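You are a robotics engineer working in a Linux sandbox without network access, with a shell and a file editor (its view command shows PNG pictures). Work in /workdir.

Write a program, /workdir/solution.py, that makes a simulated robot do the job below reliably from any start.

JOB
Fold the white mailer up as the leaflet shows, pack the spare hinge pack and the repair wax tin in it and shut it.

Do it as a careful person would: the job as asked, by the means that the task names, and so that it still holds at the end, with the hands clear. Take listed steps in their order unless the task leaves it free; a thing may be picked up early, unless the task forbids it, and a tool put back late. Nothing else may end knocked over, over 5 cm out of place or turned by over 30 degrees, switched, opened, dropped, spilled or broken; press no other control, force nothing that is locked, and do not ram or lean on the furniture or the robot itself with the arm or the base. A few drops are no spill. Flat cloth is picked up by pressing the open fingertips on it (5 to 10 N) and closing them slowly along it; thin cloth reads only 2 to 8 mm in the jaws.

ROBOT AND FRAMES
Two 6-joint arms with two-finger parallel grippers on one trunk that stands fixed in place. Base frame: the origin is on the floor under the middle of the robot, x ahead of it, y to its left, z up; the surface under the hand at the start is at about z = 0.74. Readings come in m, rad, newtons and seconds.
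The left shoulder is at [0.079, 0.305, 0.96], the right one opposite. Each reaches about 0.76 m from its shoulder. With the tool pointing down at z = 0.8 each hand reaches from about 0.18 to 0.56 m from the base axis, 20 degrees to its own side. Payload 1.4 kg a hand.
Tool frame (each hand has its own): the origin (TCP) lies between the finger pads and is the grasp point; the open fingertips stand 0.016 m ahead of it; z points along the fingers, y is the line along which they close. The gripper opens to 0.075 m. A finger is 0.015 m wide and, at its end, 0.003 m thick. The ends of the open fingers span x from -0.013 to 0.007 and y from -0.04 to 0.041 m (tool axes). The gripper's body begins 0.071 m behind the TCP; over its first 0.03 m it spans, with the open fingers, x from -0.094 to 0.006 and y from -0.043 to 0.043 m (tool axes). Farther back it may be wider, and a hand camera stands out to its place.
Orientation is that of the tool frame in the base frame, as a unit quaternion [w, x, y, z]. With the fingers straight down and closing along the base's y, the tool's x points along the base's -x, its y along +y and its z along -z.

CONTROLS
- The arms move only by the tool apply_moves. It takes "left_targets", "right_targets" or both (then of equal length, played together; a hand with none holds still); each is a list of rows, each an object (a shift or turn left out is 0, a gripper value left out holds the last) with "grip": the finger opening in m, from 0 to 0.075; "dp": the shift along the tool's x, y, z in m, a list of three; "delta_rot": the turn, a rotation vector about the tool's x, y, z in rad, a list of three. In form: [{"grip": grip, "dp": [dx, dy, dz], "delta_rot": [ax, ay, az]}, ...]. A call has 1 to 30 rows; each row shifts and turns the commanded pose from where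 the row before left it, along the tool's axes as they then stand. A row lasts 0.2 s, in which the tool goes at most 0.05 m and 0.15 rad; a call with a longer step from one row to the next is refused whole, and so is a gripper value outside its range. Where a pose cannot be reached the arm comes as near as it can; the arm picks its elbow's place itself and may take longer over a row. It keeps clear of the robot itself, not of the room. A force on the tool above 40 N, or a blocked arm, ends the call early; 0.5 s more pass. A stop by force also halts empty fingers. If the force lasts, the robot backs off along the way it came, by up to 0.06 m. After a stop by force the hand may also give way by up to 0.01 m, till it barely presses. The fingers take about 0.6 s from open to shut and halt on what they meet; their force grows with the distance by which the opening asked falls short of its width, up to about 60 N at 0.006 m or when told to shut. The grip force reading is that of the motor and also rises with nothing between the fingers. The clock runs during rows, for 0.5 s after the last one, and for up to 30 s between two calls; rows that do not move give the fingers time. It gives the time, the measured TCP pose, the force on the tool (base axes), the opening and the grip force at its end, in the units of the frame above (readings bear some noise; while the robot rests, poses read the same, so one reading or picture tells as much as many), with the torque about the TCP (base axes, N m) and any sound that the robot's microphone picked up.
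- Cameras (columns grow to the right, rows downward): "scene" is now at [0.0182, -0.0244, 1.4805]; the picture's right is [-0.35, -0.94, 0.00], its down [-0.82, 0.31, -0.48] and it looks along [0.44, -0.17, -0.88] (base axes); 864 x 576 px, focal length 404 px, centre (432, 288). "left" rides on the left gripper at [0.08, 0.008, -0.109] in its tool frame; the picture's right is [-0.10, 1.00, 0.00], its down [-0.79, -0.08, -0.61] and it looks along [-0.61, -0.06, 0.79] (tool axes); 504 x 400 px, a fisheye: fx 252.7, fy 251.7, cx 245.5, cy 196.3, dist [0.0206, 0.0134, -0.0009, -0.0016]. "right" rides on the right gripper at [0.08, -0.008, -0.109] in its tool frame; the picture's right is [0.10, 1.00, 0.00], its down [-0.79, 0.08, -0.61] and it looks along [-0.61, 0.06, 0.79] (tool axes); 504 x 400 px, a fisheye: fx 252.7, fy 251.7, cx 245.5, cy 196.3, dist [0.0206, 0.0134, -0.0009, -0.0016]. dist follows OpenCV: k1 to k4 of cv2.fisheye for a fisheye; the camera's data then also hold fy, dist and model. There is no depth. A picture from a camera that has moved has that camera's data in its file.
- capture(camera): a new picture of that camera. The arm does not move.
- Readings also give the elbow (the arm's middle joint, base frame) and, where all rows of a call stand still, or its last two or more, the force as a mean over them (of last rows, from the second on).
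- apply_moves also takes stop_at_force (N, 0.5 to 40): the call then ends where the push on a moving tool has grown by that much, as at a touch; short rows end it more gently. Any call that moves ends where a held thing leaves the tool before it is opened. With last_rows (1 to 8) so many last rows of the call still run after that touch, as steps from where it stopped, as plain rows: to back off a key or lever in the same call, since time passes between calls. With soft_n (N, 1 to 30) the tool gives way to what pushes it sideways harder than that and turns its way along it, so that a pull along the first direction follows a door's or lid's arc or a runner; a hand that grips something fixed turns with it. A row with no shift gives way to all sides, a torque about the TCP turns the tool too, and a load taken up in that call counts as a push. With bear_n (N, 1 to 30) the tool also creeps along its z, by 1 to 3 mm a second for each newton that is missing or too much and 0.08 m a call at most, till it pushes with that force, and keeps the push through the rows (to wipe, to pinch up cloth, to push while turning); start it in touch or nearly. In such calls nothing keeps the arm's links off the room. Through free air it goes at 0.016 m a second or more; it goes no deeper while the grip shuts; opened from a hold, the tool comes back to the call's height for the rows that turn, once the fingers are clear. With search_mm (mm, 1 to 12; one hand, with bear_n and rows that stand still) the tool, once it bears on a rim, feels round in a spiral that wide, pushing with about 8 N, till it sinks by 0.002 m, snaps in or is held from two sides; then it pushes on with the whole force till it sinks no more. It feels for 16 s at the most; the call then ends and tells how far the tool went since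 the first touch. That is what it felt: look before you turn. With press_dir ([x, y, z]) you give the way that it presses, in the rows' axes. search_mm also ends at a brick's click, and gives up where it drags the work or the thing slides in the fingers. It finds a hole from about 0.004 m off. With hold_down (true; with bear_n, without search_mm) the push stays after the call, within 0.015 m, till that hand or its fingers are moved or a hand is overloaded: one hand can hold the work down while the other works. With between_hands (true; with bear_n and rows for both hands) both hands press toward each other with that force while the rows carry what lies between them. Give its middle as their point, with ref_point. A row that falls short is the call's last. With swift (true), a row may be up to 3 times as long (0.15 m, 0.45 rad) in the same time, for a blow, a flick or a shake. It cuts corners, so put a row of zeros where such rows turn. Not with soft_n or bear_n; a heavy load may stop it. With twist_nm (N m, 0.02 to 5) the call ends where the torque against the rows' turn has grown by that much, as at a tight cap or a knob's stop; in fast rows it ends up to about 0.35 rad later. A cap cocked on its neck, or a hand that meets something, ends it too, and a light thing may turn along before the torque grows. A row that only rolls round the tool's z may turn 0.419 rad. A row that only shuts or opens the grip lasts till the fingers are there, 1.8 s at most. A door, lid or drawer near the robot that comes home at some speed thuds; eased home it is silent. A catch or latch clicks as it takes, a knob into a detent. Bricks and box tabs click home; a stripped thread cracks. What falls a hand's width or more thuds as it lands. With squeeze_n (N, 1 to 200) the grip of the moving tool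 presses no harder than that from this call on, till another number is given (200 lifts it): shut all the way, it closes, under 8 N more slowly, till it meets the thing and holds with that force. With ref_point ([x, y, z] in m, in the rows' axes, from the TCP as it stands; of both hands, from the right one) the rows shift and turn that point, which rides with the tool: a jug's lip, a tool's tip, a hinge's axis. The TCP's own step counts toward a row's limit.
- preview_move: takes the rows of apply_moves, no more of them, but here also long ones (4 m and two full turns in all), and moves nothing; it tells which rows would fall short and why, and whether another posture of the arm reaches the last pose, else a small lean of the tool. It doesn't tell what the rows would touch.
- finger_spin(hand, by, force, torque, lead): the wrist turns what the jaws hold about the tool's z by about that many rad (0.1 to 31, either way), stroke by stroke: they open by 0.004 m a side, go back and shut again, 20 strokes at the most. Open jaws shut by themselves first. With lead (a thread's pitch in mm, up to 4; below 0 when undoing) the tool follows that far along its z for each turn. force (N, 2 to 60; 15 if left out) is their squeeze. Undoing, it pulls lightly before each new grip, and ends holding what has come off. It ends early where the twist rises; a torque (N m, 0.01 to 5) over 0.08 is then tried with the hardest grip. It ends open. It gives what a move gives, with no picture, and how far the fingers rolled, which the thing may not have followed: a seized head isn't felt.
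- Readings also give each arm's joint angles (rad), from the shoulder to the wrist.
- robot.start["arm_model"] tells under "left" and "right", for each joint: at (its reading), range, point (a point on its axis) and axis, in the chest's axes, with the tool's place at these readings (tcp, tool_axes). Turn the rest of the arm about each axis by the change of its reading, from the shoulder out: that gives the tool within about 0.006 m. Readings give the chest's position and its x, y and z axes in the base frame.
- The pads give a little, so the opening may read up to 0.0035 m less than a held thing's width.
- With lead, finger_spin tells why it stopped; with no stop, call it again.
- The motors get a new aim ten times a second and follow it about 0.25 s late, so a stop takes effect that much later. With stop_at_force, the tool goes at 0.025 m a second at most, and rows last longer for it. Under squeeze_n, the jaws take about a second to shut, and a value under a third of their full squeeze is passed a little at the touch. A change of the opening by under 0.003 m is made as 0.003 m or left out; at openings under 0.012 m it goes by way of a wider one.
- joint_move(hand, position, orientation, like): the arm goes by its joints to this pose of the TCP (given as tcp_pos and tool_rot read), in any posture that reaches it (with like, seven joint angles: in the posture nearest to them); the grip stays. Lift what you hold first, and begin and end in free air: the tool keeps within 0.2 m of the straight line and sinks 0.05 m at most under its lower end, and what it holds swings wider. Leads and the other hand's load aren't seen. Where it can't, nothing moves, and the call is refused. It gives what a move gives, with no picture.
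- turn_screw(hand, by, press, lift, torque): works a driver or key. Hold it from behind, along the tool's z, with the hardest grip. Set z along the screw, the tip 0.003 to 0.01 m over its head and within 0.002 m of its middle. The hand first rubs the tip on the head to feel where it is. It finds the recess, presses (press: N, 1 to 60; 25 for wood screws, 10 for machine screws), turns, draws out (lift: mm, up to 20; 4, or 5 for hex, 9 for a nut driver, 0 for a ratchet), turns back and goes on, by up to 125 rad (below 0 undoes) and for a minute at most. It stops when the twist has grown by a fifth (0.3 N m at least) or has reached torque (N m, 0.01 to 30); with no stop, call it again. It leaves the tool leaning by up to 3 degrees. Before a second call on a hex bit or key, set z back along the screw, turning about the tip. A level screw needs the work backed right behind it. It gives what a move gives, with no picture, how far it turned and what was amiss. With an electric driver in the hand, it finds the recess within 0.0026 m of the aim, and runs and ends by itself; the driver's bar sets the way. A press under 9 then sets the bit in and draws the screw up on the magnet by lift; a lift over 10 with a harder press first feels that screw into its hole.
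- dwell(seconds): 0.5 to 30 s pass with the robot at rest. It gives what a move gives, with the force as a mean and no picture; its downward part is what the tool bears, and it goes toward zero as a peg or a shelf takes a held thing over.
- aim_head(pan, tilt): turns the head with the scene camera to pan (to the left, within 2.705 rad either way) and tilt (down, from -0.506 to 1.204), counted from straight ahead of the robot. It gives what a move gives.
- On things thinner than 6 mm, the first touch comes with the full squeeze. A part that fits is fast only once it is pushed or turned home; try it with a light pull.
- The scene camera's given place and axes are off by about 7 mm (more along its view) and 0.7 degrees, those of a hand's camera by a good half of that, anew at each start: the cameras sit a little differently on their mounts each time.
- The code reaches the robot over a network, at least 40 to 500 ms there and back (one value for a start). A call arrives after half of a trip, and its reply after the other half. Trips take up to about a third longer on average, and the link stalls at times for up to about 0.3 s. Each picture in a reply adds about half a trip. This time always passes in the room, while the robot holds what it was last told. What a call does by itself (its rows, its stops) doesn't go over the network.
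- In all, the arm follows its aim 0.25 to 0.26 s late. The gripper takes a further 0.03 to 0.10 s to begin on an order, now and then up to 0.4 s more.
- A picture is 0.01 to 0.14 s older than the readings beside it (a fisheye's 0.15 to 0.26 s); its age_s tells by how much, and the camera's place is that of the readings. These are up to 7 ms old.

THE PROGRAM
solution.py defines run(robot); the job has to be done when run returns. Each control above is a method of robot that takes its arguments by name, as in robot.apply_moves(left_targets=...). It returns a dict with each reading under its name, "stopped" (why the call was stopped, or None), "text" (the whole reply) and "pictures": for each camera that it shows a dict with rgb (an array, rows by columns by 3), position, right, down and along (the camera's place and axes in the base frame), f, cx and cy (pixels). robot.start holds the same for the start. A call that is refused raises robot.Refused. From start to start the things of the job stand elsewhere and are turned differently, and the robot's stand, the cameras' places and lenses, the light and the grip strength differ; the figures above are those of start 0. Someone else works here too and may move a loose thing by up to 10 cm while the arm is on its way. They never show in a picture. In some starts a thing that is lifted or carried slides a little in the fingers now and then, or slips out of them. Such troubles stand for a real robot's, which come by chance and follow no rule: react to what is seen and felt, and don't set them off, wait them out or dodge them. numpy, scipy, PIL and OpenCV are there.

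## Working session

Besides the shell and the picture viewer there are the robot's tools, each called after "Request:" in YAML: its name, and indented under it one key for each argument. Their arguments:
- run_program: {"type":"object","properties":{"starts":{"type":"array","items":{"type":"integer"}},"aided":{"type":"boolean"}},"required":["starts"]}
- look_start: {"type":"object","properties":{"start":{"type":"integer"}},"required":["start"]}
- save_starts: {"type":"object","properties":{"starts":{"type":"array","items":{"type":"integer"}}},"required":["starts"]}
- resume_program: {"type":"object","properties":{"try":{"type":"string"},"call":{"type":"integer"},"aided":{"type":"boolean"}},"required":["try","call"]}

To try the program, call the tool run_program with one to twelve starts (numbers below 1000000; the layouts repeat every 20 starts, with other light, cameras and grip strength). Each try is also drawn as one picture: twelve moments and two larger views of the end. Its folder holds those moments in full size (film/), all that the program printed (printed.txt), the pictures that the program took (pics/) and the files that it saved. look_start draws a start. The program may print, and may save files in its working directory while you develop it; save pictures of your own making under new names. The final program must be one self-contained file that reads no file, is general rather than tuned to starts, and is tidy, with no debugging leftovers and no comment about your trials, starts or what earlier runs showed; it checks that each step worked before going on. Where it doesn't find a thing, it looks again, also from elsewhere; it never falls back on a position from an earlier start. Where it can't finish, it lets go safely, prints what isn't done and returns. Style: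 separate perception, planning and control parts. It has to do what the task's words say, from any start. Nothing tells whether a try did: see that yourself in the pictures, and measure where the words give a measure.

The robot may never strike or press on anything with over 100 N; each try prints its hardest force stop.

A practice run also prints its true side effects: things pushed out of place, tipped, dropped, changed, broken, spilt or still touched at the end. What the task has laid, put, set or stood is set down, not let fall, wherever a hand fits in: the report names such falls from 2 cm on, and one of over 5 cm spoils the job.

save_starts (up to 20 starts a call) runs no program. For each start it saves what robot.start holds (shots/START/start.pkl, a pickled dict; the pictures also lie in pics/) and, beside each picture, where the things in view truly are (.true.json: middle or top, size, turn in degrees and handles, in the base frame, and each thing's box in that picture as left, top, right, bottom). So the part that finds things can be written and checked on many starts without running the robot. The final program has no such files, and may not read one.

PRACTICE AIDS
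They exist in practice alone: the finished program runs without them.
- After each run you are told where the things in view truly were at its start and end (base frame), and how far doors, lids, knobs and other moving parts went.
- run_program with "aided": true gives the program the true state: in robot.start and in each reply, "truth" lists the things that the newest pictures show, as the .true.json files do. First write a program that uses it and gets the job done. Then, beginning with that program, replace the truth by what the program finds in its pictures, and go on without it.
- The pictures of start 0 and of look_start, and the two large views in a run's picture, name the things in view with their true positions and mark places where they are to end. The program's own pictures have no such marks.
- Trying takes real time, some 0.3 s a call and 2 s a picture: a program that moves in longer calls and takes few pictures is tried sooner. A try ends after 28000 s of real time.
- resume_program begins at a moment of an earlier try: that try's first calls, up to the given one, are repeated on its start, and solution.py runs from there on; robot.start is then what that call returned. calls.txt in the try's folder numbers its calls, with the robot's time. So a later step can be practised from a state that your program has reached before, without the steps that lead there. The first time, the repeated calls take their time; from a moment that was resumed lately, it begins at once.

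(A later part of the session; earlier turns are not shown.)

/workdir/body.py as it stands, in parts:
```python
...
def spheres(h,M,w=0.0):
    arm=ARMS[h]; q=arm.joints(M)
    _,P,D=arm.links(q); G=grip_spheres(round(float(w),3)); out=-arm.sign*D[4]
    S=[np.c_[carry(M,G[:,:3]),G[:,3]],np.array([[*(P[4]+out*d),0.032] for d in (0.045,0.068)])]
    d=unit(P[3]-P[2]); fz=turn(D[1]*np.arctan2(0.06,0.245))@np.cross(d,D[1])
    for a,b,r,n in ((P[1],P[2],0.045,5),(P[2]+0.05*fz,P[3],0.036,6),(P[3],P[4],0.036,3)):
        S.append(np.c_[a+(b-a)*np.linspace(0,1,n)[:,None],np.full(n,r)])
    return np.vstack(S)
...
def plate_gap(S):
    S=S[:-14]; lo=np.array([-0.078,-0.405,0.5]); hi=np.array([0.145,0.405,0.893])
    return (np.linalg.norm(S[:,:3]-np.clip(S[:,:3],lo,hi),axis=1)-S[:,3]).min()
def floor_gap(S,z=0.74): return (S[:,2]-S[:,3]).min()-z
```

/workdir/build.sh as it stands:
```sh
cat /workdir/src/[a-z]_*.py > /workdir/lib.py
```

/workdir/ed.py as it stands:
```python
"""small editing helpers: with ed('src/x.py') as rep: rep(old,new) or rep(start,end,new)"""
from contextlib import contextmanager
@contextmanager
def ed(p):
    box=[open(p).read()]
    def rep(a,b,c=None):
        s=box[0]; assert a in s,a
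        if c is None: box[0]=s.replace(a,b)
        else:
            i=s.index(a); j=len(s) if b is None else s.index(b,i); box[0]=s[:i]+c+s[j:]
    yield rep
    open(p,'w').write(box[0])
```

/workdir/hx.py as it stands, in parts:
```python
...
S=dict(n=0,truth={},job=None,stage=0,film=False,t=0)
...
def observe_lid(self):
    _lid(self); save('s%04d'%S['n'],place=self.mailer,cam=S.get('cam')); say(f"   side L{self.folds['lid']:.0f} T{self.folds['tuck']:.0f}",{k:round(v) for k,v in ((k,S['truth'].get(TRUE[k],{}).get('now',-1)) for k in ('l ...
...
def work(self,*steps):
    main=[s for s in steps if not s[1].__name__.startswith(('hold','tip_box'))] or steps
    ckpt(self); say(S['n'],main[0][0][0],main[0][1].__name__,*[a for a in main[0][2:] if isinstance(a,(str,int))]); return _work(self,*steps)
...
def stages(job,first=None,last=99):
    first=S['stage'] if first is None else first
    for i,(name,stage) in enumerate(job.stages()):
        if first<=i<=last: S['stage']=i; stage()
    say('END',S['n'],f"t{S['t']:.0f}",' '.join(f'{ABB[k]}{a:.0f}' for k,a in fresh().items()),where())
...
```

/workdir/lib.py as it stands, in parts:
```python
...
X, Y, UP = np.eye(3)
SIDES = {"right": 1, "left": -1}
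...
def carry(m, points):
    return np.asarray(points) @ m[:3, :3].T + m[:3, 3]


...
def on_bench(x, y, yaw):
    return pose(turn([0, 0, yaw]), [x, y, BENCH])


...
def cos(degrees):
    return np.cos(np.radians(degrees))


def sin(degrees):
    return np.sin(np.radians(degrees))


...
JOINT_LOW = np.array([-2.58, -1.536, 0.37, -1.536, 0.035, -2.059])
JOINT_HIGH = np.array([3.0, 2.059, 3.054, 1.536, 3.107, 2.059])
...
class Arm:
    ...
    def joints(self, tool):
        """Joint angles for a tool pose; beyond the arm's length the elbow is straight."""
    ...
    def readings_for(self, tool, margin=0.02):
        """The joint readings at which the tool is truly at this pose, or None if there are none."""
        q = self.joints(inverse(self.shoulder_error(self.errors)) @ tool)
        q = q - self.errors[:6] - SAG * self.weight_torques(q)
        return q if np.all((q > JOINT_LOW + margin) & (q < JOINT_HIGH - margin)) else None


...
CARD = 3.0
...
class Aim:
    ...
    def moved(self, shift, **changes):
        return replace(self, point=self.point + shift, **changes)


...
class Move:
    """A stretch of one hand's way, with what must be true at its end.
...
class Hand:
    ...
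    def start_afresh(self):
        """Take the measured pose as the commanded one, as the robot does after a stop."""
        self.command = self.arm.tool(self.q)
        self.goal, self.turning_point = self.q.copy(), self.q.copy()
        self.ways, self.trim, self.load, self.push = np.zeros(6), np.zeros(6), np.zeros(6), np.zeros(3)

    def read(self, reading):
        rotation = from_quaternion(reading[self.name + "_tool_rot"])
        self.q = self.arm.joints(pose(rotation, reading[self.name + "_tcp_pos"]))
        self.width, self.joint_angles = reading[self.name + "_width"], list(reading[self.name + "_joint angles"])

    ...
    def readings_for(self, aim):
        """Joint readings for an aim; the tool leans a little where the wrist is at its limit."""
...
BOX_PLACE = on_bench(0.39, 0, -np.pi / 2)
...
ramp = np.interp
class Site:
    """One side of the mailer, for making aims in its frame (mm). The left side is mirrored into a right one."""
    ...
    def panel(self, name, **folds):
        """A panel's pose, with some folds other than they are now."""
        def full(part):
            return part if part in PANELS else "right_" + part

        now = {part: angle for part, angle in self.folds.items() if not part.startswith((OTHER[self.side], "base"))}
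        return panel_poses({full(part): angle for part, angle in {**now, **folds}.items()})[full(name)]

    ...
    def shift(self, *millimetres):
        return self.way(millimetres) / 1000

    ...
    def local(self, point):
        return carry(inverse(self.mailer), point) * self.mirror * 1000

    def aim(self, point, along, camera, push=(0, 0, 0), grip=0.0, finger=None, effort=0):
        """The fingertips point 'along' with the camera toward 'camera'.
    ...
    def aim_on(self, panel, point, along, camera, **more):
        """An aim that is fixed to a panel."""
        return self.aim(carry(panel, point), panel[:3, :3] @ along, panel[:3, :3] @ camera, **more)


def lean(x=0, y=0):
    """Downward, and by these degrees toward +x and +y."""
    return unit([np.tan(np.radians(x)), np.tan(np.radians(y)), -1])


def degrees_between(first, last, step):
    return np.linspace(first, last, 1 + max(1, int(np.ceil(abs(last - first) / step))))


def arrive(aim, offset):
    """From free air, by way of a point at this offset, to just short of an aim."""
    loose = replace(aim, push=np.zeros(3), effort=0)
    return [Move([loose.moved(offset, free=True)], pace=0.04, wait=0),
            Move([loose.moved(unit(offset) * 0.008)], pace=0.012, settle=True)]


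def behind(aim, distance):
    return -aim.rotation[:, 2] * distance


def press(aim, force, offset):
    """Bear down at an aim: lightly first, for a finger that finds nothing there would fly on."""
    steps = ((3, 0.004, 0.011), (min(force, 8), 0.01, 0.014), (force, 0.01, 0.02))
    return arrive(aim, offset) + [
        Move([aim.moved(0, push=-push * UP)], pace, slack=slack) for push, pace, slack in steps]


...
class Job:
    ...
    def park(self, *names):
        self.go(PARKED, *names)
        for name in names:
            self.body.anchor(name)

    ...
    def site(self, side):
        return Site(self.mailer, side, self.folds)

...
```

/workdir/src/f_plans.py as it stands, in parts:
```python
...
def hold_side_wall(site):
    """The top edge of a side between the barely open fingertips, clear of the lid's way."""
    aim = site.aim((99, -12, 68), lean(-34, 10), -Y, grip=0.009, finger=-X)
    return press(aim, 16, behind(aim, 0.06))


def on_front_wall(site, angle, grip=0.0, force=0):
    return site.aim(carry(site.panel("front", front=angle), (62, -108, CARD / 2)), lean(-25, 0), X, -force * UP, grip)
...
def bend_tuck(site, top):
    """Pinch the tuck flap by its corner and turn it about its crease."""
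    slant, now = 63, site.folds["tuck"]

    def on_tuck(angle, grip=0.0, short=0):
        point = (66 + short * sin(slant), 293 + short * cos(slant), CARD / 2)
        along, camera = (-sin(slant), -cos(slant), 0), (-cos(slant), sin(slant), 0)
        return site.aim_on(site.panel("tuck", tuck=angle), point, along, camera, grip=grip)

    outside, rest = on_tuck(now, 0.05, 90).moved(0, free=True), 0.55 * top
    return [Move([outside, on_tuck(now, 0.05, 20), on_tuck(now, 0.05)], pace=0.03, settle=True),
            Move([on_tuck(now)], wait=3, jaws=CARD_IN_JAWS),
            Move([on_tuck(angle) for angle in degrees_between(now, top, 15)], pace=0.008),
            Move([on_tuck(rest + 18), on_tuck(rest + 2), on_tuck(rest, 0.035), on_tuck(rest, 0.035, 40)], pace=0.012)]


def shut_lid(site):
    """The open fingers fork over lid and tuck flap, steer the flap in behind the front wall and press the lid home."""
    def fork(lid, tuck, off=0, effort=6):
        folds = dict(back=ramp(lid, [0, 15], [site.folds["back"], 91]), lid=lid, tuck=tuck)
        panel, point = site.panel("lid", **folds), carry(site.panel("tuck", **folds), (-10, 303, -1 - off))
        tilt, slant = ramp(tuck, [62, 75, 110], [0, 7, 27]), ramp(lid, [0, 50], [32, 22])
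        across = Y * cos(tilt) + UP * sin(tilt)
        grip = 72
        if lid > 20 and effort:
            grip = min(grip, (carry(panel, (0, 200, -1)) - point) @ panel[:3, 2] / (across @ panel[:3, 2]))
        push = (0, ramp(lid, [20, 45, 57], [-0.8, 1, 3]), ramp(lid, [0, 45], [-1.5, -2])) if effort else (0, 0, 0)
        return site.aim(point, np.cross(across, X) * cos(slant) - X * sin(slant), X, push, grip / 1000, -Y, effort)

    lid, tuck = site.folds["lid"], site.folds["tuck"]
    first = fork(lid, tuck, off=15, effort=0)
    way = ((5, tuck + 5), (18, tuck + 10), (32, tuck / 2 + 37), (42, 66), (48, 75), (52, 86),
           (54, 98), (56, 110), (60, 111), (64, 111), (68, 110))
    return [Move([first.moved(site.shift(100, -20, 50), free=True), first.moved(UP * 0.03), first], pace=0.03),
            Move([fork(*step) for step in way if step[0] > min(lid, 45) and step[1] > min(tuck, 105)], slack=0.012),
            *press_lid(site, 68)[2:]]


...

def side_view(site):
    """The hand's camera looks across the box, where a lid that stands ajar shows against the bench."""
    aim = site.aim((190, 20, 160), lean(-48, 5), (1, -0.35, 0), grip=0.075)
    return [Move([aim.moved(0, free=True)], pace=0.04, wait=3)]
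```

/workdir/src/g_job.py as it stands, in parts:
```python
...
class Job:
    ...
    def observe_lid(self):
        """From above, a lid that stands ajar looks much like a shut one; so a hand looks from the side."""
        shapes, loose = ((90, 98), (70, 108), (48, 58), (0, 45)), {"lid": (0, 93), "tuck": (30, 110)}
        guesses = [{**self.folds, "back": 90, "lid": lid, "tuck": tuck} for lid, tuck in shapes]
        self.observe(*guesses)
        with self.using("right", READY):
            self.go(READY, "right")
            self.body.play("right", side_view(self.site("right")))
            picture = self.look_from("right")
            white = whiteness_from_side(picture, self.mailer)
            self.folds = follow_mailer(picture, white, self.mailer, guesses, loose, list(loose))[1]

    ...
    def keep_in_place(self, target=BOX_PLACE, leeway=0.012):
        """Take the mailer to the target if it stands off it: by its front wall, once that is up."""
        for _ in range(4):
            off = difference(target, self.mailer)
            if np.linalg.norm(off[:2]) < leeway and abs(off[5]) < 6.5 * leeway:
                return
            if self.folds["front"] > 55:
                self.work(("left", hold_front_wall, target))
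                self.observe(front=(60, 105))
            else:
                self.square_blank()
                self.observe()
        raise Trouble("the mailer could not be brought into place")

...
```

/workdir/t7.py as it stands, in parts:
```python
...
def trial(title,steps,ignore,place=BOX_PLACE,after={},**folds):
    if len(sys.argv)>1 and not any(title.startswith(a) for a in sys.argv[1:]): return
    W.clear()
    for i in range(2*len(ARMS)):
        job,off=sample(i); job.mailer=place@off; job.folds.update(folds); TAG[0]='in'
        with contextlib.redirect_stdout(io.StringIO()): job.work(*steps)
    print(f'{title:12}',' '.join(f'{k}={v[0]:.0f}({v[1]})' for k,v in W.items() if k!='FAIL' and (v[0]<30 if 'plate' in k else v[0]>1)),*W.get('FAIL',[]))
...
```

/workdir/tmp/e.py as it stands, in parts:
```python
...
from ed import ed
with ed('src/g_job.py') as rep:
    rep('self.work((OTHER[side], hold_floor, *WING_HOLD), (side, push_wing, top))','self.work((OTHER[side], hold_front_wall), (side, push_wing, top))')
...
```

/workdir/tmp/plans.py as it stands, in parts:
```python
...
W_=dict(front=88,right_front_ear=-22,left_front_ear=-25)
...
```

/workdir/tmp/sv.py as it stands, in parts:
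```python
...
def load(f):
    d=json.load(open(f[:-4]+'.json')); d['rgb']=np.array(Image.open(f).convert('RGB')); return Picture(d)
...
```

```bash
cd /workdir
cat > tmp/ap.py <<'E'
import sys,pickle; sys.path.insert(0,'/workdir')
from lib import *
import lib, __main__
np.set_printoptions(precision=2,suppress=True,linewidth=200)
job=pickle.load(open('/workdir/runs/094_start115/ck728.pkl','rb'))[0]
h=job.hands['right']; site=job.site('right'); print(h.arm.errors[:12], site.folds['back'])
def fork(lid,tuck,off,s0,x=-10):
    folds = dict(back=ramp(lid, [0, 15], [site.folds["back"], 91]), lid=lid, tuck=tuck)
    point = carry(site.panel("tuck", **folds), (x, 303, -1 - off))
    tilt, slant = ramp(tuck, [62, 75, 110], [0, 7, 27]), ramp(lid, [0, 50], [s0, 22])
    across = Y * cos(tilt) + UP * sin(tilt)
    return site.aim(point, np.cross(across, X) * cos(slant) - X * sin(slant), X, (0,0,0), .072, -Y)
for s0 in (32,40,48):
    f=fork(1,39,15,s0); print('slant',s0)
    for n,a in (('out',f.moved(site.shift(100,-20,50))),('up30',f.moved(UP*.03)),('side',f.moved(site.shift(30,0,12))),('first',f),('5',fork(5,48,0,s0)),('18',fork(18,53,0,s0)),('32',fork(32,59,0,s0))):
        print('  ',n,site.local(a.point).round(),h.readings_for(a), h.arm.readings_for(a.tool,0.04) is not None)
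E
python tmp/ap.py; cat t7.py; sed -n 1,60p body.py
```

```text
[-0.   -0.01  0.    0.1  -0.02  0.01  0.02  0.   -0.01  0.01 -0.01 -0.01] 88.98675741762818
slant 32
   out [ 90.  34. 290.] [ 0.38  0.63  0.73  1.48  1.06 -1.22] False
   up30 [-10.  54. 270.] [ 0.56  0.86  0.43  1.39  1.09 -1.01] False
   side [ 20.  54. 252.] [ 0.51  0.86  0.49  1.44  1.09 -1.07] True
   first [-10.  54. 240.] [ 0.57  0.9   0.47  1.38  1.1  -1.01] False
   5 [-10.  24. 223.] [ 0.6   0.68  0.94  1.14  1.12 -0.98] True
   18 [-10. -16. 204.] [ 0.67  0.52  1.26  0.98  1.18 -0.92] True
   32 [-10. -47. 176.] [ 0.73  0.44  1.48  0.85  1.23 -0.87] True
slant 40
   out [ 90.  34. 290.] [ 0.33  0.58  0.85  1.41  0.92 -1.25] True
   up30 [-10.  54. 270.] [ 0.52  0.86  0.47  1.37  0.97 -1.02] True
   side [ 20.  54. 252.] [ 0.46  0.71  0.81  1.22  0.95 -1.08] True
   first [-10.  54. 240.] [ 0.52  0.75  0.8   1.16  0.97 -1.02] True
   5 [-10.  24. 223.] [ 0.56  0.59  1.12  0.98  1.   -0.98] True
   18 [-10. -16. 204.] [ 0.64  0.47  1.36  0.88  1.1  -0.93] True
   32 [-10. -47. 176.] [ 0.71  0.41  1.53  0.8   1.19 -0.87] True
slant 48
   out [ 90.  34. 290.] [ 0.27  0.53  1.    1.31  0.78 -1.28] True
   up30 [-10.  54. 270.] [ 0.48  0.69  0.84  1.11  0.84 -1.01] True
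   side [ 20.  54. 252.] [ 0.42  0.62  1.01  1.06  0.82 -1.09] True
   first [-10.  54. 240.] [ 0.48  0.65  1.02  0.97  0.84 -1.01] True
   5 [-10.  24. 223.] [ 0.52  0.53  1.27  0.84  0.88 -0.98] True
   18 [-10. -16. 204.] [ 0.6   0.42  1.46  0.79  1.01 -0.93] True
   32 [-10. -47. 176.] [ 0.69  0.39  1.58  0.74  1.14 -0.88] True
"""as t6, but with the arms as they were gauged in the runs and the mailer at the worst of its tolerance"""
import mc,glob,pickle,copy,re
from mc import *
ARMS=[]
for d in sorted(glob.glob('/workdir/runs/*_start*')):
    cks=sorted(glob.glob(d+'/ck[0-9]*.pkl'),key=lambda f:int(re.findall(r'ck(\d+)',f)[0]))
    if cks and int(d[14:17])>=68:
        e={h:v.arm.errors for h,v in pickle.load(open(cks[0],'rb'))[0].hands.items()}
        if not any(np.allclose(e['left'],x['left'],atol=2e-3) for _,x in ARMS): ARMS.append((d[14:],e))
def sample(i):
    job=Job(R); J[0]=job; name,e=ARMS[i//2]
    for h,hand in job.hands.items(): hand.arm.errors=e[h].copy(); hand.q=np.array(PARKED); hand.start_afresh()
    job.head=job.mailer=np.eye(4); job.centre_frame()
    s=(-1)**i; return job,nudge([0.006*(-1)**(i//2),0.009*s,0,0,0,0.06*(-1)**(i//4)])
def trial(title,steps,ignore,place=BOX_PLACE,after={},**folds):
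    if len(sys.argv)>1 and not any(title.startswith(a) for a in sys.argv[1:]): return
    W.clear()
    for i in range(2*len(ARMS)):
        job,off=sample(i); job.mailer=place@off; job.folds.update(folds); TAG[0]='in'
        with contextlib.redirect_stdout(io.StringIO()): job.work(*steps)
    print(f'{title:12}',' '.join(f'{k}={v[0]:.0f}({v[1]})' for k,v in W.items() if k!='FAIL' and (v[0]<30 if 'plate' in k else v[0]>1)),*W.get('FAIL',[]))
exec(open('tmp/plans.py').read())
"""sphere model of the arm"""
from lib import *
from functools import lru_cache
@lru_cache(None)
def grip_spheres(w=0.0):
    S=[]
    for s in (-1,1):
        for z,xs,r,y in ((12,(-3,),4,2),(2,(-3,),5,3),(-10,(-2,-13),6,4),(-22,(-3,-16,-28),8,5),(-36,(-5,-22,-40),10,8),(-52,(-7,-30,-62),12,13)):
            S+=[(x,s*(y+w*500),z,r) for x in xs]
    S+=[(x,y,-84,16) for x in (-78,-44,-10) for y in (-28,0,28)]
    S+=[(x,y,z,3) for x in (-91,-60,-30,3) for y in (-40,0,40) for z in (-74,-98)]
    S+=[(-44,0,z,31) for z in (-105,-130,-160)]
    S+=[(x,0,-127,12) for x in (0,25,50,70)]+[(92,0,-120,19)]
    return np.array(S,float)/1000
ARMS={h:Arm(h) for h in SIDES}
NAMES=['f%d'%z for s in (0,1) for z,n in ((4,1),(14,1),(26,2),(38,3),(52,3),(68,3)) for _ in range(n)]+['body']*9+['corner']*24+['mot']*3+['stalk']*4+['cam']+['q5']*2+['arm']*14
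def spheres(h,M,w=0.0):
    arm=ARMS[h]; q=arm.joints(M)
    _,P,D=arm.links(q); G=grip_spheres(round(float(w),3)); out=-arm.sign*D[4]
    S=[np.c_[carry(M,G[:,:3]),G[:,3]],np.array([[*(P[4]+out*d),0.032] for d in (0.045,0.068)])]
    d=unit(P[3]-P[2]); fz=turn(D[1]*np.arctan2(0.06,0.245))@np.cross(d,D[1])
    for a,b,r,n in ((P[1],P[2],0.045,5),(P[2]+0.05*fz,P[3],0.036,6),(P[3],P[4],0.036,3)):
        S.append(np.c_[a+(b-a)*np.linspace(0,1,n)[:,None],np.full(n,r)])
    return np.vstack(S)
def gap(A,Bs): return (np.linalg.norm(A[:,None,:3]-Bs[None,:,:3],axis=-1)-A[:,None,3]-Bs[None,:,3]).min()
def plate_gap(S):
    S=S[:-14]; lo=np.array([-0.078,-0.405,0.5]); hi=np.array([0.145,0.405,0.893])
    return (np.linalg.norm(S[:,:3]-np.clip(S[:,:3],lo,hi),axis=1)-S[:,3]).min()
def floor_gap(S,z=0.74): return (S[:,2]-S[:,3]).min()-z
```

```bash
cd /workdir && python - <<'E'
from ed import ed
with ed('src/f_plans.py') as rep:
    rep("    return press(aim, 16, behind(aim, 0.06))\n\n\ndef on_front_wall", "    return press(aim, 22, behind(aim, 0.06))\n\n\ndef on_front_wall")
    rep("ramp(lid, [0, 50], [32, 22])","ramp(lid, [0, 50], [46, 22])")
    rep('''    way = ((5, tuck + 5), (18, tuck + 10), (32, tuck / 2 + 37), (42, 66), (48, 75), (52, 86),
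           (54, 98), (56, 110), (60, 111), (64, 111), (68, 110))
    return [Move([first.moved(site.shift(100, -20, 50), free=True), first.moved(UP * 0.03), first], pace=0.03),
            Move([fork(*step) for step in way if step[0] > min(lid, 45) and step[1] > min(tuck, 105)], slack=0.012),
''','''    way = ((5, 48), (18, 53), (32, 59), (41, 66), (46, 75), (49, 86),
           (51, 98), (53, 110), (58, 112), (63, 112), (68, 110))
    return [Move([first.moved(site.shift(100, -20, 50), free=True), first.moved(UP * 0.03), first],
                 pace=0.03, settle=True, slack=0.012),
            Move([fork(*np.maximum(step, (lid - 4, tuck + 3))) for step in way], slack=0.012),
''')
E
sh build.sh; cat tmp/plans.py | tail -12; timeout 550 python t7.py shut tuck
```

```text
W_.update(sides('right','left'),back=88)
trial('seat',[(R_,seat_side)],'rt',**W_)
trial('lock',[(R_,lock_side)],'rt ri ro',**W_)
for th,yaw in ((PACK,0),(PACK,1),(PACK,-1.2),(TIN,0)):
  trial('pack',[(th.hand,lambda s:put_in(s,grasp(J[0].hands[th.hand].arm,on_bench(.41,-.43*SIDES[th.hand],yaw),th),th))],'',**W_)
trial('aside',[(R_,put_aside)],'',**W_)
trial('wing',[(R_,hold_front_wall),(L,push_wing,170)],'lw F',after=dict(left_wing=93),**W_)
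W_.update(left_wing=93,right_wing=93)
trial('tuck',[(L,hold_side_wall),(R_,bend_tuck,85)],'T',after=dict(tuck=45),**W_)
trial('shut',[(L,hold_side_wall),(R_,shut_lid)],'T L lw rw',tuck=45,after=dict(lid=91,tuck=98),**W_)
trial('reshut',[(L,hold_side_wall),(R_,shut_lid)],'T L lw rw',tuck=58,lid=48,after=dict(lid=91,tuck=98),**W_)
trial('view',[(R_,side_view)],'',tuck=98,lid=90,**W_)
tuck         rlean=4(m0) rm0:q6
shut         rlean=3(m0)
```

```bash
cd /workdir && cat > solution.py <<'E'
import sys; sys.path.insert(0,'/workdir')
from hx import *
@guard
def run(robot):
    job=load(robot,'094_start115',728); S['film']=True; S['last']=robot.start
    for h in job.hands.values(): h.read(robot.start); h.start_afresh()
    job.park(*SIDES); job.observe_lid()
    job.work(("left", hold_side_wall), ("right", shut_lid)); job.observe_lid()
E
cp solution.py tmp/rec.py
```

```text
(no output)
```

Request:
resume_program:
  try: "092_start115"
  call: 776
  aided: true

```text
start 115: the program ran to its end; ended at 2053 s after 90 calls; force stops 0; side effects: none; picture: runs/099_start115/film.png
truly, at the start (base frame, m): white mailer middle [0.412, -0.143, 0.741], turned -120.0 degrees; spare hinge pack middle [0.57, 0.234, 0.75], turned -9.0 degrees; white mailer inside top [0.415, -0.145, 0.743], turned -120.0 degrees; repair wax tin middle [0.539, -0.463, 0.749], turned 162.0 degrees; white mailer right inner wall middle [0.306, -0.326, 0.741], turned to 0.0 degrees (shut 90.0, open 0.0); white mailer right wall top middle [0.324, -0.296, 0.741], turned to 0.0 degrees (shut 90.0, open 0.0); white mailer right outer wall middle [0.342, -0.265, 0.741], turned to 0.0 degrees (shut 90.0, open 0.0); white mailer right back ear middle [0.429, -0.308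, 0.741], turned to 0.0 degrees (shut 90.0, open 0.0); white mailer right front ear middle [0.26, -0.211, 0.741], turned to -0.0 degrees (shut 90.0, open 0.0); white mailer right lid wing middle [0.523, -0.347, 0.741], turned to 0.0 degrees (shut 90.0, open 0.0)
truly, at the end (base frame, m): white mailer middle [0.407, -0.006, 0.741], turned -79.0 degrees; spare hinge pack middle [0.403, 0.034, 0.753], turned 11.0 degrees; white mailer inside top [0.411, -0.005, 0.743], turned -79.0 degrees; repair wax tin middle [0.421, -0.044, 0.752], turned -180.0 degrees; white mailer right lid wing middle [0.423, -0.101, 0.822], turned to 90.2 degrees (shut 90.0, open 0.0); white mailer right wall top middle [0.428, -0.109, 0.807], turned to 90.4 degrees (shut 90.0, open 0.0)
truly, parts that move: white mailer right inner wall turns from 90 (shut) to 0 (open) degrees: 0 at the start, 0 to 89 on the way, 89 at the end; white mailer right wall top turns from 90 (shut) to 0 (open) degrees: 0 at the start, 0 to 90.4 on the way, 90.4 at the end; white mailer right outer wall turns from 90 (shut) to 0 (open) degrees: 0 at the start, 0 to 89.6 on the way, 89.6 at the end; white mailer right back ear turns from 90 (shut) to 0 (open) degrees: 0 at the start, 0 to 0 on the way, 0 at the end; white mailer right front ear turns from 90 (shut) to 0 (open) degrees: -0 at the start, -0 to 89.6 on the way, 89.6 at the end; white mailer right lid wing turns from 90 (shut) to 0 (open) degrees: 0 at the start, 0 to 90.3 on the way, 90.2 at the end; white mailer left wall top turns from 90 (shut) to 0 (open) degrees: 94.1 at the start, 93.9 to 94.1 on the way, 93.9 at the end; white mailer left lid wing turns from 90 (shut) to 0 (open) degrees: 91.7 at the start, 91.7 to 91.7 on the way, 91.7 at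 the end
```

```bash
cd /workdir && cp final_092.py solution.py; cat runs/099_start115/trace.txt | sed 's/  */ /g; s/lt94//; s/li8[56]//'
```

```text
 see 405,0,-79(-1,4,-0) m0 L55? T54?
 734 m0 r[190,22,161] m[0,2,1] P[0,0,0] F[-2,-6,0] w74.8 g0 T31   @406,-4,741,-79
 back 737 r[228,22,196] m[1,3,1] P[0,0,0] F[-4,-7,-2] w74.8 g0   @406,-4,741,-79
 side L57 T29 {'lid': 55, 'tuck': 31}
741 r shut_lid
 743 m0 l[136,-27,114] m[4,-7,-3] P[0,0,0] F[-1,0,3] w8.8 g0   @406,-4,741,-79
 746 m1 l[103,-12,76] m[-1,1,1] P[0,0,0] F[2,-3,1] w8.8 g0   @406,-4,741,-79
 748 m2 l[101,-11,73] m[2,1,5] P[0,0,-3] F[7,-4,10] w8.7 g0   @406,-4,741,-79
 750 m3 l[101,-11,72] m[2,1,4] P[0,0,-8] F[7,-5,17] w8.5 g0   @407,-5,741,-79
 752 m4 l[104,-13,66] m[5,-1,-2] P[0,0,-22] F[6,-3,28] w7.8 g0   @407,-5,741,-79
 755 m0 r[-9,-86,155] m[1,-1,-1] P[0,0,0] F[0,1,1] w74.8 g0   @407,-5,741,-79
 759 r[-10,-80,140] m[0,1,2] P[0,0,0] F[-1,2,-1] w53.7 g0 T37   @407,-5,741,-79
 761 r[-10,-81,133] m[0,-1,-1] P[0,0,1] F[2,-5,0] w58.8 g0 T38   @407,-5,741,-79
 763 r[-10,-81,133] m[0,-2,3] P[0,0,-1] F[1,-5,0] w62.9 g0 T38   @407,-5,741,-79
 766 r[-9,-77,124] m[1,0,0] P[-1,1,-1] F[1,0,-1] w62.9 g0 L63 T38   @407,-5,741,-79
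 768 r[-10,-75,119] m[0,-1,1] P[-1,1,-1] F[-2,3,2] w62.9 g1 L65 T38   @407,-5,741,-79
 770 r[-9,-72,113] m[1,-4,0] P[-1,1,-1] F[-2,3,1] w60.0 g1 L69 T39   @407,-5,741,-79
 773 r[-9,-62,107] m[1,0,-1] P[-1,2,-1] F[0,-2,-2] w53.2 g1 L74 T39   @407,-5,741,-79
 777 r[-4,-58,102] m[6,-4,0] P[0,0,-1] F[0,0,-2] w47.3 g0 L76 T39   @407,-5,741,-79
 780 r[-12,-53,93] m[-2,2,2] P[-1,1,-1] F[-3,2,0] w50.3 g0 L79 T39   @407,-5,741,-79
 783 r[-11,-56,82] m[-2,1,1] P[1,-1,0] F[-1,0,3] w53.2 g0 L85 T39   @407,-5,741,-79
 787 r[-10,-58,74] m[0,1,4] P[-2,4,-8] F[2,-3,12] w58.8 g0 L87 T32   @407,-5,741,-79
 789 m2 r[-2,-38,92] m[8,-12,-14] P[0,0,-3] F[1,-1,-3] w71.6 g0 L79 T36   @407,-5,741,-79
 791 m3 r[-3,-40,79] m[6,-9,-11] P[0,0,-4] F[2,-5,2] w71.6 g0 L85 T38   @407,-5,741,-79
 793 m4 r[-4,-40,72] m[6,-6,4] P[0,0,-5] F[4,-7,9] w71.4 g0 L87 T33   @407,-5,741,-79
 795 m5 r[-4,-44,69] m[6,-10,4] P[0,0,-12] F[0,-2,22] w71.4 g0 L88   @407,-5,741,-79
 797 m6 r[-3,-39,72] m[7,-5,7] P[0,0,0] F[2,-5,12] w71.2 g0 L88 T26   @407,-5,741,-79
 back 799 r[29,-45,158] m[-2,2,2] P[0,0,0] F[0,-1,-3] w71.6 g0 T34   @407,-5,741,-79
 back 804 l[150,-22,142] m[-4,4,3] P[0,0,0] F[-1,-1,-2] w8.8 g0 T34   @407,-6,741,-79
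 see 407,-2,-79(-0,4,-0) m0 T54?
 811 m0 r[192,23,160] m[2,4,0] P[0,0,0] F[-2,-5,-1] w74.6 g0 T34   @407,-6,741,-79
 back 814 r[231,23,193] m[2,3,-1] P[0,0,0] F[-4,-6,-2] w74.6 g0   @407,-6,741,-79
 side L57 T32 {'lid': 56, 'tuck': 34}
```

```bash
cd /workdir && cat > tmp/pin.py <<'E'
import sys,pickle; sys.path.insert(0,'/workdir')
from lib import *
import body
np.set_printoptions(precision=2,suppress=True,linewidth=200)
job=pickle.load(open('/workdir/runs/094_start115/ck728.pkl','rb'))[0]
h=job.hands['right']
for place in (BOX_PLACE,on_bench(.406,0,np.radians(-79)),on_bench(.38,0,np.radians(-95))):
  site=Site(place,'right',job.folds); print('place')
  for slant in (50,63,75,90,105,120):
    for cam in (1,-1):
        out=[]
        for L,T in ((60,30),(56,40),(45,45),(30,50),(15,60),(-5,75)):
          for short in ((60,0) if L==60 else (0,)):
            point = (66 + short * sin(slant), 293 + short * cos(slant), CARD / 2)
            a=site.aim_on(site.panel('tuck',lid=L,tuck=T),point,(-sin(slant), -cos(slant), 0), cam*np.array((-cos(slant), sin(slant), 0)),grip=0.03)
            q=h.arm.joints(a.tool); m=np.minimum(q-JOINT_LOW,JOINT_HIGH-q)
            S=body.spheres('right',a.tool,0.03)
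            out.append(f'q{m.argmin()+1}:{m.min():5.2f} p{body.plate_gap(S)*1000:4.0f} f{body.floor_gap(S)*1000:3.0f}')
        if all(float(o[3:8])>-0.6 for o in out): print(slant,cam,' | '.join(out))
E
python tmp/pin.py
```

```text
place
75 1 q4:-0.56 p   8 f 89 | q4:-0.47 p  24 f 89 | q4:-0.51 p  29 f 92 | q4:-0.27 p  45 f115 | q4: 0.09 p  91 f132 | q4: 0.33 p 134 f142 | q5: 0.35 p 184 f144
90 1 q4:-0.30 p  55 f 33 | q4:-0.27 p  55 f 88 | q4:-0.23 p  61 f 95 | q4:-0.11 p  77 f115 | q4: 0.04 p 116 f127 | q5: 0.10 p 156 f135 | q5: 0.09 p 206 f135
place
63 1 q4:-0.39 p  35 f 90 | q4:-0.34 p  52 f 89 | q4:-0.47 p  57 f 90 | q4:-0.16 p  73 f116 | q4: 0.32 p 117 f136 | q5: 0.39 p 160 f149 | q5: 0.39 p 211 f153
75 1 q5:-0.03 p  72 f 48 | q4:-0.18 p  76 f 89 | q4:-0.33 p  82 f 92 | q4:-0.03 p  97 f115 | q5: 0.16 p 137 f132 | q5: 0.17 p 179 f142 | q5: 0.18 p 229 f144
place
90 1 q4:-0.45 p  23 f 88 | q4:-0.40 p  29 f 88 | q4:-0.35 p  34 f 95 | q4:-0.22 p  50 f115 | q4:-0.06 p  91 f127 | q4: 0.08 p 132 f135 | q6: 0.12 p 181 f135
```

```bash
cd /workdir && cat src/d_watch.py | sed -n 1,200p; grep -n "class Panel" -A45 src/c_mailer.py
```

```text
def whiteness(picture, sample=None):
    """+1 where the picture has the hue of the card and -1 where it has that of the bench; the sample holds both."""
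    def hue(rgb):
        return np.log((rgb[..., 2] + 8.0) / (rgb[..., 0] + 8.0))

    if sample is None:
        sample = picture.from_above(np.arange(0.26, 0.66, 0.004), np.arange(-0.33, 0.33, 0.004), BENCH)
    bench, card = np.percentile(hue(sample), [20, 92])
    return np.clip(3 * (gaussian_filter(hue(picture.rgb), 0.6) - (card + bench) / 2) / (card - bench), -1, 1)


def silhouette(picture, place, folds, scale=1):
    """The mailer's mask in the picture, enlarged by scale, and the part of the picture that it covers."""
    poses = panel_poses(folds)
    faces = [carry(poses[name], [(*corner, CARD / 2) for corner in panel.corners]) for name, panel in PANELS.items()]
    pixels = (picture.pixels(carry(place, np.vstack(faces) / 1000)) + 0.5) * scale - 0.5
    size = np.array(picture.blue.shape[::-1]) * scale
    low, high = (np.clip(corner, 0, size - 1).astype(int) for corner in (pixels.min(axis=0), pixels.max(axis=0) + 2))
    mask = np.zeros((high - low + 1)[::-1], np.uint8)
    for face in np.split(pixels - low, np.cumsum([len(face) for face in faces[:-1]])):
        cv2.fillConvexPoly(mask, np.round(face * 16).astype(np.int32), 1, shift=4)
    return mask, np.s_[low[1]:high[1] + 1, low[0]:high[0] + 1]


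def seen_edges(picture, place, folds):
    """Where white card is seen to end: by panel, points (flat mm) with their neighbours along and beside the edge.

    Also tells, for all of them in turn, whether the card's dark cut face shows there.
    """
    poses, eye = panel_poses(folds), carry(inverse(place), picture.place[:3, 3]) * 1000
    edges, tests = [], []
    for name, (points, outward, cut) in RIMS.items():
        view = unit(carry(inverse(poses[name]), eye) - points)
        points, along = points * [1, 1, view[0, 2] > 0], np.cross(UP, outward)
        beside = unit(np.cross(along, view)) * np.sign(view[0, 2])
        edges.append(np.stack([points, points + along, points + beside]))
        tests.append((carry(poses[name], points - outward + view), carry(poses[name], points + 5 * beside),
                      cut & (np.sum(view * outward, axis=1) > 0.35)))
    inside, outside, dark = map(np.concatenate, zip(*tests))
    hits = nearest_card(poses, eye, np.vstack([inside, outside])).reshape(2, -1)
    shown = (hits[0] > 1) & (dark | np.isinf(hits[1]))
    parts = np.split(shown, np.cumsum([edge.shape[1] for edge in edges]))
    return {name: edge[:, keep] for name, edge, keep in zip(RIMS, edges, parts)}, dark[shown]


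def edge_pixels(picture, place, folds, edges):
    poses = panel_poses(folds)
    folded = np.concatenate([carry(poses[name], flat) for name, flat in edges.items()], axis=1)
    return picture.pixels(carry(place, folded / 1000))


def fit_mailer(picture, place, folds, names, widths):
    """The pose and the named folds, from near ones, that lay the mailer's edges on the picture's."""
    def state(v):
        return place @ nudge([v[0], v[1], 0, 0, 0, v[2]]), {**folds, **{n: folds[n] + a for n, a in zip(names, v[3:])}}

    edges, _ = seen_edges(picture, place, folds)
    spread = [0.01, 0.01, 0.06] + [5] * len(names)
    return state(fit_edges(picture, lambda v: edge_pixels(picture, *state(v), edges), spread, widths).values)


def blind_spots(picture, blank):
    """Where the picture is as white as the card, but isn't the flat blank."""
    blind = (whiteness(picture) > -0.3).astype(np.uint8)
    mask, part = silhouette(picture, blank, {})
    blind[part] &= 1 - cv2.dilate(mask, np.ones((7, 7)))
    return blind


def whiteness_from_side(picture, place):
    """Whiteness in a picture from beside the box. Floor and walls are pale, so white counts only against the bench."""
    corners = np.array([(0.15, -0.1, 0), (-0.6, -0.1, 0), (-0.6, 0.2, 0), (0.15, 0.2, 0)])
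    rim = np.concatenate(np.linspace(corners, np.roll(corners, -1, axis=0), 30, axis=1))
    bench = np.zeros(picture.blue.shape, np.uint8)
    cv2.fillPoly(bench, [picture.pixels(carry(place, rim)).astype(np.int32)], 1)
    return np.minimum(whiteness(picture, picture.rgb[bench > 0]), bench)


def match_measures(picture, white):
    """Two measures of how well a pose with its folds suits the picture: by silhouette, and by dark cut edges."""
    white = cv2.resize(white.astype(np.float32), None, fx=3, fy=3)
    darker = 1 - picture.blue / cv2.morphologyEx(picture.blue, cv2.MORPH_CLOSE, np.ones((5, 5)))
    ridge = np.clip(cv2.dilate(gaussian_filter(darker, 0.6), np.ones((2, 2))) / 0.2, 0, 1)

    def covered(place, folds):
        mask, part = silhouette(picture, place, folds, 3)
        return np.sum(white[part] * mask) / 9

    def lined(place, folds):
        edges, dark = seen_edges(picture, place, folds)
        pixels = edge_pixels(picture, place, folds, edges)[:, dark]
        normals, scale = edge_normals(pixels)
        found = map_coordinates(ridge, (pixels[0] + 0.7 * normals + 0.5).T[::-1], order=1)
        return 12 * scale @ (found - 0.4)

    return covered, lined


def follow_mailer(picture, white, place, guesses, loose, free):
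    """The mailer's pose and folds, from a picture and its whiteness.

    guesses are folds that it may have now, loose gives the ranges of those in doubt, and free names all that can move.
    """
    covered, lined = match_measures(picture, white)

    def score(state):
        return covered(*state) + lined(*state)

    def slide(place, folds):
        ways = [sign * way for way in np.diag([1, 1, 0, 0, 0, 6])[[0, 1, 5]] for sign in (1, -1)]
        best, step = covered(place, folds), 0.016
        while step > 0.0009:
            near = [place @ nudge(way * step) for way in ways]
            values = [covered(moved, folds) for moved in near]
            if max(values) > best:
                best, place = max(values), near[np.argmax(values)]
            else:
                step /= 2
        return place, folds

    def scan(place, folds):
        for name, (low, high) in loose.items():
            place, folds = max(((place, {**folds, name: a}) for a in np.arange(low, high + 1, 3.0)), key=score)
        return place, folds

    likely = sorted((slide(place, folds) for folds in guesses), key=score)[-3:]
    state = max((scan(*state) for state in (*likely, slide(*scan(place, guesses[0])))), key=score)
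    for _ in range(2):
        state = fit_mailer(picture, *scan(*slide(*state)), free, (2, 1.5, 1, 1))
    return state


8:class Panel:
9-    """A panel of the flat blank: its crease lies 'crease' along the way 'out' from the base's middle.
10-
11-    corners runs anticlockwise; cuts lists the free edges, with the card on their left.
12-    """
13-    parent: str
14-    out: tuple
15-    crease: float
16-    corners: list
17-    cuts: list
18-
19-    def flipped(self, x, y, parent):
20-        def flip(points):
21-            return [(x * a, y * b) for a, b in points][::x * y]
22-        return Panel(parent, (x * self.out[0], y * self.out[1]), self.crease,
23-                     flip(self.corners), [flip(cut) for cut in self.cuts])
24-
25-
26-def blank_panels():
27-    def box(x0, y0, x1, y1):
28-        return [(x0, y0), (x1, y0), (x1, y1), (x0, y1)]
29-
30-    slots = [cut for x in (-102.3, 102.3) for y in (-35, 35)
31-             for cut in ([(x - 2.2, y - 13), (x - 2.2, y + 13)], [(x + 2.2, y + 13), (x + 2.2, y - 13)])]
32-    tuck = [(92.6, 262), (92.6, 297), (87.7, 312.6), (73, 319.7)]
33-    tuck += [(-x, y) for x, y in tuck[::-1]]
34-    wing = [(99, 134), (116, 140.6), (128, 150.7), (141, 167.3), (153.5, 189.3), (153.5, 235), (99, 254.4)]
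35-    ear = [(107, 70.3), (165, 70.3), (168.1, 74), (168.1, 114), (143.5, 127.6), (107, 130.4)]
36-    inner = [(180, -64.1), (244.3, -61.4), (244.3, 61.4), (180, 64.1)]
37-    panels = {
38-        "base": Panel("", (0, -1), -66.4, box(-108.3, -66.4, 108.3, 66.4), slots),
39-        "front": Panel("base", (0, -1), 66.4, box(-106, -132.4, 106, -66.4),
40-                       [[(-105, -132.4), (-12, -132.4)], [(12, -132.4), (105, -132.4)]]),
41-        "back": Panel("base", (0, 1), 66.4, box(-106, 66.4, 106, 131.4), []),
42-        "lid": Panel("back", (0, 1), 131.4, box(-98, 131.4, 98, 260.8), []),
43-        "tuck": Panel("lid", (0, 1), 260.8, tuck, [tuck]),
44-    }
45-    for side, s in SIDES.items():
46-        panels[side + "_wing"] = Panel("", (1, 0), 97, wing, [wing[1:]]).flipped(s, 1, "lid")
47-        for wall, w in (("front", -1), ("back", 1)):
48-            panels[f"{side}_{wall}_ear"] = Panel("", (1, 0), 104.8, ear, [ear[2:]]).flipped(s, w, wall)
49-        panels[side + "_outer"] = Panel("", (1, 0), 108.3, box(108.3, -68.4, 173.3, 68.4), []).flipped(s, 1, "base")
50-        panels[side + "_top"] = Panel("", (1, 0), 173.3, box(173.3, -64, 180, 64), []).flipped(s, 1, side + "_outer")
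51-        cuts = [inner[:2] + [(244.3, -51)], [(244.3, -20), (244.3, 20)], [(244.3, 51)] + inner[2:]]
52-        panels[side + "_inner"] = Panel("", (1, 0), 180, inner, cuts).flipped(s, 1, side + "_top")
53-    return panels
```

```bash
cd /workdir && python - <<'E'
from ed import ed
with ed('src/f_plans.py') as rep:
    rep('''def side_view(site):''','''def open_lid(site):
    """Push the lid back by its tuck flap, and well beyond upright, for it springs back."""
    def on_way(point, angle, effort=0):
        return site.aim(point, lean(ramp(angle, [0, 55], [-40, -25]), 18), X, effort=effort)

    def on_lid(angle, effort=0):
        point = carry(site.panel("lid", lid=angle), (-10, ramp(angle, [-30, 15, 55], [268, 280, 294]), 2 * CARD))
        return on_way(point, angle, effort)

    now = site.folds["lid"]
    first = on_way(carry(site.panel("tuck"), (-10, 319.7, 0)) - (0, 20, 24), now)
    return arrive(first, UP * 0.06) + [
        Move([on_lid(angle, effort=4) for angle in degrees_between(now, -35, 16)], slack=0.02),
        Move([on_lid(-10), on_lid(15), on_lid(40), on_lid(40).moved(site.shift(30, 0, 60))], pace=0.015)]


def side_view(site):''')
with ed('src/g_job.py') as rep:
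    rep('''((90, 98), (70, 108), (48, 58), (0, 45)), {"lid": (0, 93), "tuck": (30, 110)}''','''((90, 98), (70, 108), (50, 45), (20, 15), (0, 45)), {"lid": (0, 93), "tuck": (0, 111)}''')
    rep('''        for _ in range(4):
            if self.folds["lid"] < 20:
                self.keep_in_place()
            if self.folds["lid"] > 66:
                self.work(("right", press_lid, min(self.folds["lid"], 85)))
            else:
                self.work(("left", hold_side_wall), ("right", shut_lid))
''','''        """The tuck flap can be steered in only while it is bent and the lid still springs against the fingers."""
        for _ in range(8):
            if self.folds["lid"] < 15:
                self.keep_in_place()
            lid, tuck = self.folds["lid"], self.folds["tuck"]
            if lid > 66:
                self.work(("right", press_lid, min(lid, 85)))
            else:
                step = (open_lid,) if lid > 40 else (bend_tuck, 85) if tuck < 33 else (shut_lid,)
                self.work(("left", hold_side_wall), ("right", *step))
''')
E
sh build.sh; cat >> tmp/plans.py <<'E'
trial('open',[(L,hold_side_wall),(R_,open_lid)],'T L lw rw',tuck=35,lid=57,after=dict(lid=20,tuck=15),**W_)
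trial('open',[(L,hold_side_wall),(R_,open_lid)],'T L lw rw',tuck=58,lid=42,after=dict(lid=20,tuck=15),**W_)
for lid in (10,20,30): trial('rebend',[(L,hold_side_wall),(R_,bend_tuck,85)],'T',lid=lid,tuck=15,after=dict(tuck=45),**W_)
E
timeout 570 python t7.py open rebend
```

```text
open         
open         
rebend       rlean=7(m2)
rebend       rlean=14(m2)
rebend       rlean=14(m2) rm2:q4 rm2:q4 rm2:q4 rm2:q4 rm2:q4 rm2:q4 rm2:q4 rm2:q4 rm2:q4 rm2:q4 rm2:q4 rm2:q4 rm2:q4 rm2:q4 rm2:q4 rm2:q4 rm2:q4 rm2:q4 rm2:q4 rm2:q4 rm2:q4 rm2:q4 rm2:q4 rm2:q4 rm2:q4 rm2:q4 rm2:q4 rm2:q4 rm2:q4 rm2:q4 rm2:q4 rm2:q4 rm2:q4 rm2:q4 rm2:q4 rm2:q4 rm2:q4 rm2:q4 rm2:q4 rm2:q4 rm2:q4 rm2:q4 rm2:q4 rm2:q4 rm2:q4 rm2:q4 rm2:q4 rm2:q4 rm2:q4 rm2:q4 rm2:q4 rm2:q4 rm2:q4 rm2:q4 rm2:q4 rm2:q4 rm2:q4 rm2:q4 rm2:q4 rm2:q4 rm2:q4 rm2:q4 rm2:q4 rm2:q4 rm2:q4 rm2:q4 rm2:q4 rm2:q4
```

```bash
cd /workdir && python - <<'E'
from ed import ed
with ed('src/f_plans.py') as rep:
    rep('''    """Pinch the tuck flap by its corner and turn it about its crease."""
    slant, now = 63, site.folds["tuck"]
''','''    """Pinch the tuck flap by its corner and turn it about its crease, with the lid upright at the last."""
    slant, now, rest = 63, site.folds["tuck"], 0.55 * top
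''')
    rep('''        point = (66 + short * sin(slant), 293 + short * cos(slant), CARD / 2)
''','''        panel = site.panel("tuck", lid=ramp(angle, [rest, top], [site.folds["lid"], 0]), tuck=angle)
        point = (66 + short * sin(slant), 293 + short * cos(slant), CARD / 2)
''')
    rep('''site.aim_on(site.panel("tuck", tuck=angle), point, along, camera, grip=grip)''','''site.aim_on(panel, point, along, camera, grip=grip)''')
    rep('''    outside, rest = on_tuck(now, 0.05, 90).moved(0, free=True), 0.55 * top
''','''    outside = on_tuck(now, 0.05, 90).moved(0, free=True)
''')
E
sh build.sh; timeout 570 python t7.py rebend | cut -c1-200
cat > solution.py <<'E'
import sys; sys.path.insert(0,'/workdir')
from hx import *
@guard
def run(robot):
    job=load(robot,'094_start115',728); S['film']=True; S['last']=robot.start
    for h in job.hands.values(): h.read(robot.start); h.start_afresh()
    job.park(*SIDES); job.observe_lid()
    stages(job,14,14)
E
cp solution.py tmp/rec.py
```

```text
rebend       rlean=1(m2)
rebend       rlean=1(m2)
rebend       rlean=3(out)
```

Request:
resume_program:
  try: "092_start115"
  call: 776
  aided: true

```text
start 115: the program ran to its end; ended at 2418 s after 275 calls; force stops 0; side effects: none; picture: runs/100_start115/film.png
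truly, at the start (base frame, m): white mailer middle [0.412, -0.143, 0.741], turned -120.0 degrees; spare hinge pack middle [0.57, 0.234, 0.75], turned -9.0 degrees; white mailer inside top [0.415, -0.145, 0.743], turned -120.0 degrees; repair wax tin middle [0.539, -0.463, 0.749], turned 162.0 degrees; white mailer right inner wall middle [0.306, -0.326, 0.741], turned to 0.0 degrees (shut 90.0, open 0.0); white mailer right wall top middle [0.324, -0.296, 0.741], turned to 0.0 degrees (shut 90.0, open 0.0); white mailer right outer wall middle [0.342, -0.265, 0.741], turned to 0.0 degrees (shut 90.0, open 0.0); white mailer right back ear middle [0.429, -0.308, 0.741], turned to 0.0 degrees (shut 90.0, open 0.0); white mailer right front ear middle [0.26, -0.211, 0.741], turned to -0.0 degrees (shut 90.0, open 0.0); white mailer right lid wing middle [0.523, -0.347, 0.741], turned to 0.0 degrees (shut 90.0, open 0.0)
truly, at the end (base frame, m): white mailer middle [0.391, -0.006, 0.741], turned -89.0 degrees; white mailer right wall top middle [0.393, -0.111, 0.807], turned to 90.3 degrees (shut 90.0, open 0.0); white mailer right outer wall middle [0.393, -0.114, 0.774], turned to 89.6 degrees (shut 90.0, open 0.0); white mailer right inner wall middle [0.393, -0.107, 0.774], turned to 89.0 degrees (shut 90.0, open 0.0); white mailer right lid wing middle [0.393, -0.102, 0.78], turned to 90.2 degrees (shut 90.0, open 0.0)
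truly, parts that move: white mailer right inner wall turns from 90 (shut) to 0 (open) degrees: 0 at the start, 0 to 89 on the way, 89 at the end; white mailer right wall top turns from 90 (shut) to 0 (open) degrees: 0 at the start, 0 to 90.4 on the way, 90.3 at the end; white mailer right outer wall turns from 90 (shut) to 0 (open) degrees: 0 at the start, 0 to 89.6 on the way, 89.6 at the end; white mailer right back ear turns from 90 (shut) to 0 (open) degrees: 0 at the start, 0 to 0 on the way, 0 at the end; white mailer right front ear turns from 90 (shut) to 0 (open) degrees: -0 at the start, -0 to -0 on the way, -0 at the end; white mailer right lid wing turns from 90 (shut) to 0 (open) degrees: 0 at the start, 0 to 90.3 on the way, 90.2 at the end; white mailer tuck flap turns from 90 (shut) to 0 (open) degrees: 30.8 at the start, 12.1 to 110.9 on the way, 88.2 at the end; white mailer front wall turns from 90 (shut) to 0 (open) degrees: 90.6 at the start, 89.5 to 91.1 on the way, 89.5 at the end
```

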